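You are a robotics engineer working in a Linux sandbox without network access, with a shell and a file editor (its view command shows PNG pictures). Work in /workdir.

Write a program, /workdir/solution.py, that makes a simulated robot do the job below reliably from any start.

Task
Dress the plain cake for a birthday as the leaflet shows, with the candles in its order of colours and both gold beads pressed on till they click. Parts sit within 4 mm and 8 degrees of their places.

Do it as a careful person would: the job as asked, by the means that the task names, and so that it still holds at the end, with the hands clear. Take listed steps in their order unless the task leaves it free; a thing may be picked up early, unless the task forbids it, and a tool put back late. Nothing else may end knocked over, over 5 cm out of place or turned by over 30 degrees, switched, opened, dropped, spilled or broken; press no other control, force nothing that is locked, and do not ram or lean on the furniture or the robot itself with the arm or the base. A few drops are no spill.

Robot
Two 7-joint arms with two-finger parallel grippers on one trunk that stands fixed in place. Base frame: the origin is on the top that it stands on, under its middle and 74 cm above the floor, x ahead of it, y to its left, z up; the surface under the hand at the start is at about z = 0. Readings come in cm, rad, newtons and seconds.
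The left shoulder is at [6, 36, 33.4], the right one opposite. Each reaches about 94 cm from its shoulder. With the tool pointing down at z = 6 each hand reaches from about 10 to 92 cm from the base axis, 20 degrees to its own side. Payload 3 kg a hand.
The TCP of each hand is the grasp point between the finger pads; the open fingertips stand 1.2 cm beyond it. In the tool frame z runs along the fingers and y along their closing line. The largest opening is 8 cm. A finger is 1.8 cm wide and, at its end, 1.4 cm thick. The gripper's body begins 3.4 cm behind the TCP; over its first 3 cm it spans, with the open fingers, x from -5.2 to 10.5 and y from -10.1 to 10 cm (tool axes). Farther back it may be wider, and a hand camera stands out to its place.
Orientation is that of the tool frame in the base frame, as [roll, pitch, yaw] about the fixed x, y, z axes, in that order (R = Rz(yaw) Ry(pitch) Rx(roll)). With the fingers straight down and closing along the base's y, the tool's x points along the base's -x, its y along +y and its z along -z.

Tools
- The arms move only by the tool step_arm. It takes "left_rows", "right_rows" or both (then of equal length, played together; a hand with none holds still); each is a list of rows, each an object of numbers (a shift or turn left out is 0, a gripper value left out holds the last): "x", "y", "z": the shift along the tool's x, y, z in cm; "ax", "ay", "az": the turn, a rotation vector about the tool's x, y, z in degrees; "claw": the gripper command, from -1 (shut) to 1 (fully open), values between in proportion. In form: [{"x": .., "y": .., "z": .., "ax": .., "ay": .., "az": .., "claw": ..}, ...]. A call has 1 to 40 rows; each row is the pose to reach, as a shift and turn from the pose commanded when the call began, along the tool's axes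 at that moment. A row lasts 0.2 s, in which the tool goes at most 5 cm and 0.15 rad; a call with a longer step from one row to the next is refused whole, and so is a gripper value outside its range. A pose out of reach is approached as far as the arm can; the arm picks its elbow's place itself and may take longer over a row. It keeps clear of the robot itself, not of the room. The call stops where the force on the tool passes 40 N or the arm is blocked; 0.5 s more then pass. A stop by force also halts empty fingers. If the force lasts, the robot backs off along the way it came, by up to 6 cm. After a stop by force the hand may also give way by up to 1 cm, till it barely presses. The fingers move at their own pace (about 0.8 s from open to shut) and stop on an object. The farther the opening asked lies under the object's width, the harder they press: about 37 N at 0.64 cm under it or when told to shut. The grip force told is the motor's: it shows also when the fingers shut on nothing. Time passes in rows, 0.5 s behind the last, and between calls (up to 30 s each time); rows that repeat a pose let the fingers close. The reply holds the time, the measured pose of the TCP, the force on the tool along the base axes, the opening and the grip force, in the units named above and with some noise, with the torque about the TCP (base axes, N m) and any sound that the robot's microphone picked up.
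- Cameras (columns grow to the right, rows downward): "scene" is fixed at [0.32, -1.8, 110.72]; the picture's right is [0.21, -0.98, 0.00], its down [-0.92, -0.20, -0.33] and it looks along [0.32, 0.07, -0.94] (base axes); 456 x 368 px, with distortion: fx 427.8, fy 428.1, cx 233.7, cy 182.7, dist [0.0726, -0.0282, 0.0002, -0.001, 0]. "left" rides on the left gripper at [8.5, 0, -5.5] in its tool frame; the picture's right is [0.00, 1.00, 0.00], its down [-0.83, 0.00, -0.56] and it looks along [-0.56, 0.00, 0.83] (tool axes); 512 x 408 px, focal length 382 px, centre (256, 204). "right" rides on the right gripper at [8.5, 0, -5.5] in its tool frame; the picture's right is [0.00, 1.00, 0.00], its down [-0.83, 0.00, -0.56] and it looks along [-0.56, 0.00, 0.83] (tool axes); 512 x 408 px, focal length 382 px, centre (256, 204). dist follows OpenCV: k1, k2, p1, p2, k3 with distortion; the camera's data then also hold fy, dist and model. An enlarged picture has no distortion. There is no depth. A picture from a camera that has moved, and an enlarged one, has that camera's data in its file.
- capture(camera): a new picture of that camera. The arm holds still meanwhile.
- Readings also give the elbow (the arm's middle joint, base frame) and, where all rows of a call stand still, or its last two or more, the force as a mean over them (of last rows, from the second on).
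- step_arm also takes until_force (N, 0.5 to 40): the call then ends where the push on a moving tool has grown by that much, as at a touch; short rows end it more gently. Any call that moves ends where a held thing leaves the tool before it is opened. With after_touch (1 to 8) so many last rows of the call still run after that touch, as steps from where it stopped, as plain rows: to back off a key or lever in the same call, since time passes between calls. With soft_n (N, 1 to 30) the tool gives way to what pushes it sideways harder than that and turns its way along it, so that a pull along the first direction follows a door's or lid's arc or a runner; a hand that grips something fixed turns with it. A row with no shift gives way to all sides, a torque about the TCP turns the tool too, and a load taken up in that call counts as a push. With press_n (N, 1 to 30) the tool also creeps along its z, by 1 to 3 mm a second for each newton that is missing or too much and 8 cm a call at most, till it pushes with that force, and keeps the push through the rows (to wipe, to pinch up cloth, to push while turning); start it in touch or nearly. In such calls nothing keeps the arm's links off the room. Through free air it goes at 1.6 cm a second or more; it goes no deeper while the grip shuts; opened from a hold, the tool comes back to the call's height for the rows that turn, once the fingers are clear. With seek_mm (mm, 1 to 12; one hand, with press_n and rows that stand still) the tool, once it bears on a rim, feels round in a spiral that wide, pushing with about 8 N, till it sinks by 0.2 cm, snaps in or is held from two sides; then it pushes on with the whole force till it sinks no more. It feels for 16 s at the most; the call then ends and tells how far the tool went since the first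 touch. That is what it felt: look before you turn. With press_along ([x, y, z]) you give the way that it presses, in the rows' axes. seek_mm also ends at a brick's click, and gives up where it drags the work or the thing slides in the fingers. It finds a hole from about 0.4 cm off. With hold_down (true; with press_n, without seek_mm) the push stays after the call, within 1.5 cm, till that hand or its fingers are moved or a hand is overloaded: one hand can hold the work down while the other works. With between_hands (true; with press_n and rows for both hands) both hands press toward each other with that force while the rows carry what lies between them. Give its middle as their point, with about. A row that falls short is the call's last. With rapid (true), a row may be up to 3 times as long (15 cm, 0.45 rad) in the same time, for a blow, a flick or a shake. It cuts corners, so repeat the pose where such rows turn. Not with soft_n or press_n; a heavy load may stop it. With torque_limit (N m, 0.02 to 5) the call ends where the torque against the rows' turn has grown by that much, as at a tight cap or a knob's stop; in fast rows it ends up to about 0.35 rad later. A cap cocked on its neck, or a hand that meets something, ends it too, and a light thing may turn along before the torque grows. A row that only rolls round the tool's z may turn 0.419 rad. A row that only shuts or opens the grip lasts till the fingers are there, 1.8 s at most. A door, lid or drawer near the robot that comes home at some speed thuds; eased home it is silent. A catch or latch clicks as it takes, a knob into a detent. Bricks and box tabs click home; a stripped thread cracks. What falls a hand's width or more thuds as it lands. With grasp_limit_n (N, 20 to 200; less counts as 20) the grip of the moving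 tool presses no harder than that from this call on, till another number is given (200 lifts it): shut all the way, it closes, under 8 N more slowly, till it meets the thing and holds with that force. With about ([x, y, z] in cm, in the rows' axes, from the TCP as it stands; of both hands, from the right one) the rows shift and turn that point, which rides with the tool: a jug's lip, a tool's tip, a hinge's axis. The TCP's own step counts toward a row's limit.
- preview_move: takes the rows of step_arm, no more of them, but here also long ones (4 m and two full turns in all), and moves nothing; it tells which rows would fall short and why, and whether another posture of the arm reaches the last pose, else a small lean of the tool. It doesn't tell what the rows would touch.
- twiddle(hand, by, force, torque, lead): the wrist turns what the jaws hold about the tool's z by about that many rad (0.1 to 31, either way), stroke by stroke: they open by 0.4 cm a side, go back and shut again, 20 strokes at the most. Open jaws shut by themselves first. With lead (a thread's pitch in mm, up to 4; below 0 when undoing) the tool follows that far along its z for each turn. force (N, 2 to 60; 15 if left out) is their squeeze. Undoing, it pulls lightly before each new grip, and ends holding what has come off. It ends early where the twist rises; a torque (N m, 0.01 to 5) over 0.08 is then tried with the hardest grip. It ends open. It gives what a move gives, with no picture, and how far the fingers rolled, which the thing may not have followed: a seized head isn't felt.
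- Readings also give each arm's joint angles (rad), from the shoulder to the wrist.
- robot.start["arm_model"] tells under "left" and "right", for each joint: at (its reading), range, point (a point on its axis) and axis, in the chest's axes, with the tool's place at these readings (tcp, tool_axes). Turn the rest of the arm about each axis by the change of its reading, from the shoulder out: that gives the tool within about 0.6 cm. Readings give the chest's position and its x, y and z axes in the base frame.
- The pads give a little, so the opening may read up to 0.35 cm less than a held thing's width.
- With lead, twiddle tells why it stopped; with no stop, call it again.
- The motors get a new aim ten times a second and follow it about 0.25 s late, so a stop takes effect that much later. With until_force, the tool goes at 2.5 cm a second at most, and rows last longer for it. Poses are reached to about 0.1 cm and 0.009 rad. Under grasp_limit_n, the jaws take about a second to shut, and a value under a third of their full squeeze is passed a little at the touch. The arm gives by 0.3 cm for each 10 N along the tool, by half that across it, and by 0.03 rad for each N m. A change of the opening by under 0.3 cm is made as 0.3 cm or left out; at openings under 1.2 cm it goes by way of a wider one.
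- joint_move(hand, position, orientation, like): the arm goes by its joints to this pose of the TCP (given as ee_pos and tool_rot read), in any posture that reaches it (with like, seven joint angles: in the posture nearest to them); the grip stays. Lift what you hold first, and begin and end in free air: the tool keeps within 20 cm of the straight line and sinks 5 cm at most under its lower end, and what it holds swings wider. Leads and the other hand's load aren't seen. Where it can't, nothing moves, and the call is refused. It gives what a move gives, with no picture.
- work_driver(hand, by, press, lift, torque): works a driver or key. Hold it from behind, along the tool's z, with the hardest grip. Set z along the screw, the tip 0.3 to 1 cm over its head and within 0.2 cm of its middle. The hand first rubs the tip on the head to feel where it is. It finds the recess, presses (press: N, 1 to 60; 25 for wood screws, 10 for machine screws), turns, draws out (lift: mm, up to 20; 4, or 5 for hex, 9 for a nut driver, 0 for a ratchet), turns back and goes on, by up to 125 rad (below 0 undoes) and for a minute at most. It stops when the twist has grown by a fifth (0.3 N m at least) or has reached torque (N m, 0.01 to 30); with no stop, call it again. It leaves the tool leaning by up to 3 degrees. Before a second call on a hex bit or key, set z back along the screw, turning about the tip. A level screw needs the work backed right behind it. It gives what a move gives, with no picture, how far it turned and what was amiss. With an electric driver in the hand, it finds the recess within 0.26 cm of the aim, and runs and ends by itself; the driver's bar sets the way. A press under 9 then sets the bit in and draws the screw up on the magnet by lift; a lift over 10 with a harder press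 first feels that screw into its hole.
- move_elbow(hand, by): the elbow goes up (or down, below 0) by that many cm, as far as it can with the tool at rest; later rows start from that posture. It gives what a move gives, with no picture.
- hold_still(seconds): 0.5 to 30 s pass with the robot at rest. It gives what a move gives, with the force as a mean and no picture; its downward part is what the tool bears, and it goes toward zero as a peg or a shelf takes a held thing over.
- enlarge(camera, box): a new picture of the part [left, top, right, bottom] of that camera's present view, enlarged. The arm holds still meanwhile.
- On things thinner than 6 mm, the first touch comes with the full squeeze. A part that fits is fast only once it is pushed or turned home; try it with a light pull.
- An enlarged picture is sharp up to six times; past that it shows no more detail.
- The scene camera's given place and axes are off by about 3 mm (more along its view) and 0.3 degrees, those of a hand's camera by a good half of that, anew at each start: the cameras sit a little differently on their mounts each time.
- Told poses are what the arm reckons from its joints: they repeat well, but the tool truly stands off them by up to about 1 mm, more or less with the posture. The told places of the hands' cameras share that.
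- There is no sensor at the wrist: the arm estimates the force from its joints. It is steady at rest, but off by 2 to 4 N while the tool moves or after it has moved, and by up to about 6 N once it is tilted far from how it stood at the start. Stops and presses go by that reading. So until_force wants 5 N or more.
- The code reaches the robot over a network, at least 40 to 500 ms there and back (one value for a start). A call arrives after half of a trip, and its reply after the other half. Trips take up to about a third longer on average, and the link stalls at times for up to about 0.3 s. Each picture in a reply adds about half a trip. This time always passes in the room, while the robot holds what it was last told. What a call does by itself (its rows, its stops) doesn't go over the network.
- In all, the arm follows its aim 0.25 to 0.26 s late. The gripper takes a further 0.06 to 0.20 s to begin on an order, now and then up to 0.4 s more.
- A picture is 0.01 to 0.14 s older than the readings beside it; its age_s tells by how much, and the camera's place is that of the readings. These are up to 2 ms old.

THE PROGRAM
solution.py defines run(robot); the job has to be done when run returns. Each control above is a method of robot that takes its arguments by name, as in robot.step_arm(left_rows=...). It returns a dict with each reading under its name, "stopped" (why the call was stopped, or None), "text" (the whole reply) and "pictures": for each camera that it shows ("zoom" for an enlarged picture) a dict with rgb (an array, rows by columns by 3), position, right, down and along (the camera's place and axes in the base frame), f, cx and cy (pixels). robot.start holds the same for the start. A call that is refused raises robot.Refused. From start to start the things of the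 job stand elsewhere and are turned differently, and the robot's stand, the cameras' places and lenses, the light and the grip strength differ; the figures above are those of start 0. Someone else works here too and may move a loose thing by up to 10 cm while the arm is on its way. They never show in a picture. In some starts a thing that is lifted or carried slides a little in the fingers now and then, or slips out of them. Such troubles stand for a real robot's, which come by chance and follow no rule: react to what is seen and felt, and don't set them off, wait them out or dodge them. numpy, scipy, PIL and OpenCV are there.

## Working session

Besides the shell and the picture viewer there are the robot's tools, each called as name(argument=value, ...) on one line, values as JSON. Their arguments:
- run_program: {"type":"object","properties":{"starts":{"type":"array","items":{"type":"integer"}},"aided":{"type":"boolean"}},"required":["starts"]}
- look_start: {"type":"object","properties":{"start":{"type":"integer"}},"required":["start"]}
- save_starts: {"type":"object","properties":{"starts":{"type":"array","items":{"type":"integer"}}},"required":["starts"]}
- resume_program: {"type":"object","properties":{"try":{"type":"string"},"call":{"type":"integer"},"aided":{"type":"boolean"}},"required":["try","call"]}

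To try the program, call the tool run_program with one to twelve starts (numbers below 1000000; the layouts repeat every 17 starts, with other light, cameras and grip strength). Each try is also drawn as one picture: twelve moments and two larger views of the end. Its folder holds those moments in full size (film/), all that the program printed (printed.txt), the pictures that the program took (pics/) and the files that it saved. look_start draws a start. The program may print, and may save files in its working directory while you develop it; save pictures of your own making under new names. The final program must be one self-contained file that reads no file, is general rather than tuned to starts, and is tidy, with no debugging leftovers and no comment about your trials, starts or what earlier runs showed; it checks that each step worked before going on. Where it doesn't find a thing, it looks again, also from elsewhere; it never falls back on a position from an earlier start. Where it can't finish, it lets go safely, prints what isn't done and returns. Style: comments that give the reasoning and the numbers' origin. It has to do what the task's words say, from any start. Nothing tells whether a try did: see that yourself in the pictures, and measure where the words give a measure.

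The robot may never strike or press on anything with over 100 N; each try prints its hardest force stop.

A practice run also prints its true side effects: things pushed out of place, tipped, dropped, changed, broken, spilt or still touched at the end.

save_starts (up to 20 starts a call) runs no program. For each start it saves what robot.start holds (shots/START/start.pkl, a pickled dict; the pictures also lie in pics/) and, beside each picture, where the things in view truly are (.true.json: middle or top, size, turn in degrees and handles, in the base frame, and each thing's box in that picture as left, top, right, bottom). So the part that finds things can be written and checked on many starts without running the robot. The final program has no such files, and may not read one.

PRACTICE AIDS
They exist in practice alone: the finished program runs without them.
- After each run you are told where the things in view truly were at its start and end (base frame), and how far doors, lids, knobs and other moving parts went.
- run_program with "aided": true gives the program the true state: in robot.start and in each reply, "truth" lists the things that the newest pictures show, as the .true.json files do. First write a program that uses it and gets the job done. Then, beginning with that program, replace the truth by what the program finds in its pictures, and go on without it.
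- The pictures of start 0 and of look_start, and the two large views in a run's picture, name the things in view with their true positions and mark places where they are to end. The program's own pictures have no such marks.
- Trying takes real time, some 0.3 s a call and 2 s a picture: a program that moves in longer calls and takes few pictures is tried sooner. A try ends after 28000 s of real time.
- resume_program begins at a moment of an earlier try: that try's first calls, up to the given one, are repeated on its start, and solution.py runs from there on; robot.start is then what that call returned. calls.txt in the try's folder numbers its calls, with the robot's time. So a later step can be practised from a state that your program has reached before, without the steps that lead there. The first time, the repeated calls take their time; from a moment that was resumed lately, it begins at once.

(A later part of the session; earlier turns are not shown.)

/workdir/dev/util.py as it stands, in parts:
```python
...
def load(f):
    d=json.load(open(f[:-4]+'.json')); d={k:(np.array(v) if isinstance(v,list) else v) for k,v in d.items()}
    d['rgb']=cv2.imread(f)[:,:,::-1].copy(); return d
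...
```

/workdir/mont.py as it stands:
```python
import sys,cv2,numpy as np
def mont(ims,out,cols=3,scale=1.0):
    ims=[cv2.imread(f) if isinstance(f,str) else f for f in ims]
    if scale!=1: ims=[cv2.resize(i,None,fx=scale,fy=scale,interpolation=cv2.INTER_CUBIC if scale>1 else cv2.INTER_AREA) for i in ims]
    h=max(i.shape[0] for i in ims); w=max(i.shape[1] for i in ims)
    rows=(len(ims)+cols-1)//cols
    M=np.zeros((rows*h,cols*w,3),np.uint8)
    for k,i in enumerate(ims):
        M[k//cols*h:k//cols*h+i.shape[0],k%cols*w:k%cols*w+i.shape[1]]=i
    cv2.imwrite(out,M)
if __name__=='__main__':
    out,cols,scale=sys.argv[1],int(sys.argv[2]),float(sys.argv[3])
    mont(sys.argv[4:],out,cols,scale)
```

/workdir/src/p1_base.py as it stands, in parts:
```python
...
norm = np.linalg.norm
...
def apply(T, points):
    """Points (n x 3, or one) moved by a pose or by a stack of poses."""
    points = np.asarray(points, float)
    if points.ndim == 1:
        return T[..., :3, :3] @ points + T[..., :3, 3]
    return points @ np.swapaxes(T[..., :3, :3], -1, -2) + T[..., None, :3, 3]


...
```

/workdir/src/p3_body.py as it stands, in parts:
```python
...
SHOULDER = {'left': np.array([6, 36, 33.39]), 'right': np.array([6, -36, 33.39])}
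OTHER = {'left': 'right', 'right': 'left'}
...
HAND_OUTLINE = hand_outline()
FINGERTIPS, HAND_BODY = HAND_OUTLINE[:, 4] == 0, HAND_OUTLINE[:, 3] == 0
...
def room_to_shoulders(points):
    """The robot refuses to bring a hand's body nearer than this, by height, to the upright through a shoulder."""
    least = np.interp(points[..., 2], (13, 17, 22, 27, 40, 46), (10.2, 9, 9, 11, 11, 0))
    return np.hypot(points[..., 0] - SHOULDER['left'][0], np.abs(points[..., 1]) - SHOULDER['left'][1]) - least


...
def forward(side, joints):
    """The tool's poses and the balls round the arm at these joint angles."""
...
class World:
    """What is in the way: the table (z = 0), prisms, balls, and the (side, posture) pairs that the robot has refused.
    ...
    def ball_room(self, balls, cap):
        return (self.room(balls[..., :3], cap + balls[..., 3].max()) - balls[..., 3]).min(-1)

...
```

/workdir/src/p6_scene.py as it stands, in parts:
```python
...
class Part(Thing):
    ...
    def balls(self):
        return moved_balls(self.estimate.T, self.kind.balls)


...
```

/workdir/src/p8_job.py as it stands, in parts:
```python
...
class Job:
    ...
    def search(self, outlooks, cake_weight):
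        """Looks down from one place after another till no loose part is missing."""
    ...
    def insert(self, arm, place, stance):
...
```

```bash
cd /workdir; cat > v/c2.py <<'E'
import sys; sys.path.insert(0,'/workdir/dev')
from lib import *
import pickle,glob,re
np.set_printoptions(precision=2,suppress=True,linewidth=200)
for f in sorted(glob.glob('/workdir/runs/03[026]*/rec.pkl')):
    rec=pickle.load(open(f,'rb')); run=f.split('/')[-2]
    for i,(name,k,r) in enumerate(rec):
        if isinstance(r,str) or 'out of reach' not in r.get('text',''): continue
        line=[l for l in r['text'].split('\n') if 'out of reach' in l][0]; side=line.split()[0]
        q=np.array(r[side+'_joint angles']); tool,balls=forward(side,q); o=OTHER[side]
        d=norm(balls[:,:3]-SHOULDER[o],axis=1)-balls[:,3]
        ob=forward(o,np.array(r[o+'_joint angles']))[1]
        print(run,i,side,re.search(r'\(row \d+: ([^;]*)',line).group(1),tool[:3,3].round(1),'to shoulder %.1f (%d)'%(d.min(),d.argmin()),'arm %.1f'%(World(balls=ob).ball_room(balls,9)),'keep %.1f'%room_to_shoulders(apply(tool,HAND_OUTLINE[HAND_BODY,:3])).min(),q)
E
python3 v/c2.py; cat dev/lib.py | head -20; cat dev/gather.py | head -60
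```

```text
032_start11 432 right the arm would meet the robot's body [ 35.8 -58.3  14. ] to shoulder 33.0 (2) arm 9.0 keep 7.8 [ 1.63  1.72 -1.19  2.81 -1.57 -0.1   0.48]
032_start14 369 left the arm would meet the other arm [22.6 -4.9 13.6] to shoulder 15.2 (8) arm 9.0 keep 10.8 [ 0.89  0.35  0.5   2.21 -0.66  1.31 -0.34]
032_start14 385 left the arm would meet the other arm [23.4 -5.6 15.8] to shoulder 15.4 (8) arm 9.0 keep 9.2 [ 0.81  0.29  0.59  2.24 -0.74  1.28 -0.41]
032_start14 388 left the arm would meet the other arm [23.4 -5.6 15.8] to shoulder 15.4 (8) arm 9.0 keep 9.1 [ 0.81  0.29  0.59  2.24 -0.74  1.28 -0.41]
032_start16 225 left the arm would meet the other arm [ 20.7 -16.1  21.4] to shoulder 19.0 (9) arm 9.0 keep 3.1 [ 1.14  0.11  0.18  2.29 -0.22  0.68  0.97]
032_start2 369 right the arm would meet the other arm [23.2 18.5 30.9] to shoulder 22.4 (9) arm 9.0 keep 2.9 [ 0.95  0.05  0.33  2.1  -0.08  0.91  0.29]
032_start2 376 right the arm would meet the other arm [22.  17.7 24.3] to shoulder 20.1 (9) arm 9.0 keep 2.8 [ 0.83  0.11  0.46  2.21 -0.12  0.73  0.33]
032_start4 236 left the arm would meet the robot's body [ 11.3 -25.4  12.9] to shoulder 15.4 (9) arm 9.0 keep 0.5 [ 0.85  0.52  0.64  2.24  0.36  0.06 -1.03]
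032_start4 240 left the arm would meet the robot's body [ 11.1 -25.3  11.9] to shoulder 15.8 (9) arm 9.0 keep 0.5 [ 0.86  0.54  0.63  2.24  0.36  0.03 -1.03]
032_start4 255 left the arm would meet the robot's body [ 10.8 -23.6   6.3] to shoulder 15.3 (7) arm 9.0 keep 0.1 [ 0.92  0.64  0.54  2.12  0.59  0.32 -1.78]
032_start4 276 left the arm would meet the robot's body [ 10.8 -23.7   6.4] to shoulder 15.4 (7) arm 9.0 keep 0.1 [ 0.9   0.64  0.55  2.12  0.58  0.33 -1.79]
032_start4 298 left the arm would meet the robot's body [ 11.3 -23.1   5.5] to shoulder 14.7 (7) arm 9.0 keep -0.4 [ 1.23  0.58  0.23  2.09  0.53  0.41 -1.71]
032_start4 312 left the arm would meet the robot's body [ 10.7 -23.6   6.2] to shoulder 15.5 (7) arm 9.0 keep 0.2 [ 0.91  0.64  0.55  2.13  0.62  0.29 -1.76]
032_start4 323 left the arm would meet the robot's body [ 10.6 -25.1  12.4] to shoulder 15.3 (9) arm 9.0 keep 0.4 [ 0.67  0.61  0.73  2.24 -0.38  0.06 -0.45]
032_start4 339 left the arm would meet the robot's body [ 10.8 -23.6   5.3] to shoulder 15.2 (7) arm 9.0 keep -0.1 [ 0.94  0.66  0.51  2.1   0.6   0.35 -1.83]
032_start4 357 left the arm would meet the robot's body [ 10.9 -23.6   5.4] to shoulder 14.9 (7) arm 9.0 keep -0.3 [ 0.96  0.65  0.48  2.09  0.62  0.38 -1.88]
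032_start4 376 left the arm would meet the robot's body [ 10.9 -23.4   5.4] to shoulder 15.4 (7) arm 9.0 keep -0.3 [ 0.91  0.66  0.53  2.1   0.55  0.37 -1.84]
032_start4 392 left the arm would meet the robot's body [ 10.7 -23.5   5.4] to shoulder 15.3 (7) arm 9.0 keep -0.5 [ 0.92  0.66  0.52  2.1   0.57  0.37 -1.84]
032_start4 418 left the arm would meet the robot's body [ 10.7 -23.7   6.4] to shoulder 15.3 (7) arm 9.0 keep -0.1 [ 0.9   0.64  0.55  2.12  0.56  0.34 -1.78]
032_start4 435 right the arm would meet the other arm [15.6 16.9 18.4] to shoulder 19.1 (9) arm 9.0 keep 1.6 [ 0.15  0.41  1.18  2.33 -0.37  0.56  1.24]
032_start4 897 left the arm would meet the robot's body [ 11.3 -23.    5.4] to shoulder 14.6 (7) arm 9.0 keep 0.0 [ 1.28  0.57  0.18  2.1   0.61  0.4  -1.71]
032_start4 912 left the arm would meet the robot's body [ 11.8 -25.1   8.9] to shoulder 16.0 (7) arm 9.0 keep 0.3 [ 0.94  0.59  0.56  2.18  0.59  0.09 -1.4 ]
032_start4 925 left the arm would meet the robot's body [ 11.3 -23.    6.4] to shoulder 14.7 (7) arm 9.0 keep 0.1 [ 1.26  0.55  0.2   2.12  0.57  0.4  -1.66]
032_start4 933 left the arm would meet the other arm [ 13.6 -20.1  20.6] to shoulder 14.7 (9) arm 9.0 keep 2.5 [ 0.28  0.42  1.15  2.21 -0.46  0.68 -0.33]
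032_start4 964 left the arm would meet the robot's body [ 11.4 -22.1   6.9] to shoulder 13.3 (8) arm 9.0 keep 0.2 [ 0.96  0.57  0.46  2.17 -0.51  0.33 -0.02]
032_start4 983 left the arm would meet the robot's body [ 11.2 -22.2   6.8] to shoulder 13.2 (8) arm 9.0 keep 0.1 [ 0.96  0.58  0.46  2.17 -0.52  0.33 -0.01]
032_start4 1049 left the arm would meet the other arm [ 12.4 -20.    9.3] to shoulder 13.5 (8) arm 9.0 keep 2.3 [ 0.96  0.47  0.46  2.2  -0.23  0.47 -0.78]
032_start4 1053 left the arm would meet the other arm [ 12.4 -20.    9.3] to shoulder 13.5 (8) arm 9.0 keep 2.3 [ 0.96  0.47  0.46  2.2  -0.23  0.47 -0.78]
032_start4 1056 left the arm would meet the other arm [ 12.4 -20.    9.3] to shoulder 13.5 (8) arm 9.0 keep 2.3 [ 0.96  0.47  0.46  2.2  -0.23  0.47 -0.78]
032_start4 1072 left the arm would meet the robot's body [ 11.4 -22.2   6.8] to shoulder 13.3 (8) arm 9.0 keep 0.2 [ 0.96  0.57  0.45  2.17 -0.52  0.33 -0.01]
032_start4 1099 left the arm would meet the robot's body [ 11.2 -22.2   6.7] to shoulder 13.3 (8) arm 9.0 keep 0.2 [ 0.99  0.57  0.43  2.17 -0.48  0.32 -0.06]
032_start4 1147 left the arm would meet the robot's body [ 11.3 -22.2   6.8] to shoulder 13.2 (8) arm 9.0 keep 0.1 [ 0.98  0.57  0.44  2.17 -0.47  0.33 -0.05]
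032_start9 184 left the arm would meet the other arm [ 19.9 -12.6   7.9] to shoulder 14.4 (8) arm 9.0 keep 2.8 [ 1.12  0.43  0.28  2.21 -0.78  0.84 -0.76]
032_start9 341 right the arm would meet the other arm [25.9 18.9 10.5] to shoulder 12.5 (8) arm 9.0 keep 1.1 [ 0.87  0.61  0.47  1.87 -0.66  1.08 -2.91]
036_start4 257 left the arm would meet the other arm [  9.6 -22.2  11.4] to shoulder 15.6 (7) arm 9.0 keep 2.0 [ 0.96  0.45  0.53  2.22  0.91  0.34 -1.87]
036_start4 270 left the arm would meet the other arm [  8.6 -22.2  11.1] to shoulder 15.5 (7) arm 9.0 keep 1.9 [ 0.92  0.48  0.61  2.23  1.    0.26 -1.9 ]
036_start4 284 left the arm would meet the other arm [  8.6 -22.1  11.6] to shoulder 15.7 (7) arm 9.0 keep 2.1 [ 0.92  0.46  0.61  2.24  1.    0.27 -1.9 ]
036_start4 297 left the arm would meet the other arm [  8.9 -21.9  12.4] to shoulder 15.7 (7) arm 9.0 keep 2.6 [ 0.95  0.43  0.55  2.24  1.01  0.34 -1.89]
036_start4 310 left the arm would meet the other arm [  8.6 -22.1  12.1] to shoulder 15.6 (7) arm 9.0 keep 2.2 [ 0.91  0.45  0.61  2.24  1.04  0.29 -1.94]
036_start4 1477 left the arm would meet the other arm [  9.4 -22.1  11.5] to shoulder 15.8 (7) arm 9.0 keep 2.1 [ 0.89  0.47  0.6   2.23  0.91  0.32 -1.87]
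036_start4 1495 left the arm would meet the robot's body [  9.4 -22.8  10.1] to shoulder 17.3 (7) arm 9.0 keep 1.5 [ 0.69  0.61  0.8   2.24  0.6   0.18 -1.67]
036_start4 1510 left the arm would meet the robot's body [  8.8 -22.3  11.1] to shoulder 15.9 (7) arm 9.0 keep 2.0 [ 0.84  0.5   0.67  2.24  0.92  0.23 -1.86]
036_start4 1528 left the arm would meet the other arm [  9.4 -22.2  10.9] to shoulder 15.6 (7) arm 9.0 keep 1.8 [ 0.92  0.48  0.58  2.22  0.89  0.32 -1.86]
036_start4 1546 left the arm would meet the other arm [  9.3 -22.5  11.1] to shoulder 15.8 (7) arm 9.0 keep 1.8 [ 0.83  0.51  0.67  2.22  0.87  0.27 -1.87]
036_start4 1566 left the arm would meet the robot's body [  9.5 -22.7   9.3] to shoulder 15.2 (7) arm 9.0 keep 1.0 [ 1.    0.51  0.5   2.2   0.84  0.29 -1.8 ]
036_start4 1581 left the arm would meet the other arm [  8.8 -21.8  12. ] to shoulder 15.7 (7) arm 9.0 keep 2.4 [ 0.98  0.43  0.54  2.24  1.04  0.31 -1.93]
036_start4 1597 left the arm would meet the robot's body [  9.  -22.3  10.9] to shoulder 15.6 (7) arm 9.0 keep 2.0 [ 0.89  0.49  0.63  2.23  0.97  0.24 -1.9 ]
036_start4 1612 left the arm would meet the robot's body [  9.3 -22.3  10.6] to shoulder 15.6 (7) arm 9.0 keep 1.8 [ 0.92  0.49  0.59  2.22  0.91  0.27 -1.84]
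036_start4 1630 left the arm would meet the other arm [  9.5 -22.3  10.9] to shoulder 15.7 (7) arm 9.0 keep 1.9 [ 0.91  0.48  0.58  2.22  0.9   0.29 -1.88]
036_start7 403 left the arm would meet the robot's body [40.4 39.3 14.1] to shoulder 69.7 (0) arm 9.0 keep 12.9 [ 0.41 -0.12 -0.89  2.92 -1.41 -0.11 -1.89]
036_start9 181 left the arm would meet the other arm [ 19.9 -12.6   8. ] to shoulder 14.3 (8) arm 9.0 keep 2.9 [ 1.12  0.43  0.27  2.21 -0.77  0.85 -0.76]
import sys,glob,pickle,time,os
sys.path.insert(0,'/workdir'); sys.path.insert(0,'/workdir/dev')
from mont import mont
for _f in sorted(glob.glob('/workdir/src/p*.py')): exec(compile(open(_f).read(),_f,'exec'))
np.set_printoptions(precision=3, suppress=True, linewidth=150)
def ds(i): return pickle.load(open('/workdir/data/L%d.pkl'%i,'rb'))
def rawview(p,fix=np.eye(4)):
    R=np.stack([p['right'],p['down'],p['along']],1); R=Rotation.from_matrix(R).as_matrix()
    return View(p['rgb'],pose(p['position'],R)@fix,p['f'],(p['cx']-0.5,p['cy']-0.5))
def loadpic(f):
    import json
    d=json.load(open(f[:-4]+'.json')); d={k:(np.array(v) if isinstance(v,list) else v) for k,v in d.items()}
    d['rgb']=cv2.imread(f)[:,:,::-1].copy(); return d
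def draw(view,ests,screens=(),k=1,crop=None,text=None):
    im=np.ascontiguousarray(view.rgb[:,:,::-1])
    im=cv2.resize(im,None,fx=k,fy=k,interpolation=cv2.INTER_CUBIC)
    for e in (ests if isinstance(ests,list) else [ests]):
        _,px,n,w,_=e.in_view(view,screens)
        for p in px: cv2.circle(im,tuple(np.round(((p+.5)*k-.5)*16).astype(int)),16,(0,0,255),-1,cv2.LINE_AA,4)
    if crop:
"""python3 dev/gather.py RUN... : replays runs with their own program, saves plain cases to data/C<run>.pkl"""
import sys; sys.path.insert(0,'/workdir')
from dev.replay import *
def gather(run):
    G=program(run,True); D=G['_D']; out=[]; rec=records(run); job=[None]
    KN={id(G[k].shape):k for k in ('POLE','BANNER','BEAD','HOLDER','CANDLE')}
    def sh(s):
        if id(s) in KN: return KN[id(s)]
        for i,b in enumerate(G['BOARDS']):
            if s is b.shape: return i
        for k in ('TRAY','CAKE_BULK'):
            if s is G[k]: return k
        return [(b.low,b.high) for b in s.solids]
    scr=lambda l:[(sh(s),T) for s,T in l]
    def vw(v):
        n=D.n
        while not (not isinstance(rec[n][2],str) and rec[n][2]['pictures']): n-=1
        return dict(file=list(rec[n][2]['pictures'].values())[0]['file'],camera=v.camera,f=v.f,middle=v.middle,screens=scr(v.screens))
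    def scene():
        j=job[0]; sc=j.scene
        return dict(leaflet=sc.leaflet.T,cake=sc.cake.estimate.T,tray=sc.tray,boards={G['BOARDS'].index(b):T for b,T in sc.boards.items()},
          parts=[(p.kind.name,p.colour,p.estimate.T,p.racked,p.place.name if p.place else None,p.origin,p.crowded,p.failures) for p in sc.parts],barred=list(sc.barred),
          arms={s:dict(joints=a.joints,opening=a.opening,tool=a.tool,part=a.part and (a.part.kind.name,a.part.colour,a.part.origin,a.part.crowded),grip=a.part and tuple(a.grip),held=a.part and a.held.T) for s,a in j.arms.items()})
    def wrap(cls,name,f):
        f0=getattr(cls,name); setattr(cls,name,lambda *a,**k:f(f0,*a,**k))
    def init(f0,s,robot): job[0]=s; f0(s,robot)
    wrap(G['Job'],'__init__',init)
    def shut(f0,s,part,grip):
        f0(s,part,grip); out.append(dict(what='shut',n=D.n,side=s.side,kind=part.kind.name,held=s.held.T,spread=s.held.spread,tool=s.tool,opening=s.opening,width=grip.width,rough=grip.rough))
    wrap(G['Arm'],'shut_on',shut)
    def see(f0,s,arm,view,screens):
        c=dict(what='load',n=D.n,side=arm.side,kind=arm.part.kind.name,prior=(arm.held.T,arm.held.spread),tool=arm.tool,view=vw(view),screens=scr(screens),truth=D.truth)
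        r=f0(s,arm,view,screens); c['after']=arm.held.T; out.append(c); return r
    wrap(G['Job'],'see_load',see)
    def follow(f0,s,view,screens,*a,**k):
        c=dict(what='follow',n=D.n,kind=getattr(getattr(s,'kind',0),'name','cake'),prior=(s.estimate.T,s.estimate.spread),eye=s.eye,view=vw(view),screens=scr(screens),truth=D.truth,stray=a[0] if a else None,caller=sys._getframe(2).f_code.co_name)
        r=f0(s,view,screens,*a,**k); c['after']=s.estimate.T; c['ok']=r; out.append(c); return r
    wrap(G['Thing'],'follow',follow)
    def sits(f0,s,view,part,place):
        c=dict(what='sits',n=D.n,place=place.name,view=vw(view),scene=scene(),truth=D.truth,caller=sys._getframe(3).f_code.co_name)
        c['ok']=r=f0(s,view,part,place); out.append(c); return r
    wrap(G['Job'],'sits',sits)
    def picking(f0,s):
        out.append(dict(what='picking',n=D.n,scene=scene(),part=s.scene.parts.index(s.part),goal=s.goal,shunned=list(s.shunned),truth=D.truth))
        c=out[-1]; r=f0(s); c['plan']=r and (r[0],r[1].held,r[2].tool); return r
    wrap(G['Planner'],'picking',picking)
    def advance(f0,s,place):
        if any(a.part for a in s.arms.values()): out.append(dict(what='advance',n=D.n,scene=scene(),place=place.name,shunned=list(s.shunned)))
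        return f0(s,place)
    wrap(G['Job'],'advance',advance)
    play(run,G); pickle.dump(out,open('/workdir/data/C%s.pkl'%run,'wb')); print(run,len(out),D.n,len(rec)-1,flush=True)
for r in sys.argv[1:]:
    try: gather(r)
    except Exception as e: print(r,'failed',repr(e))
```

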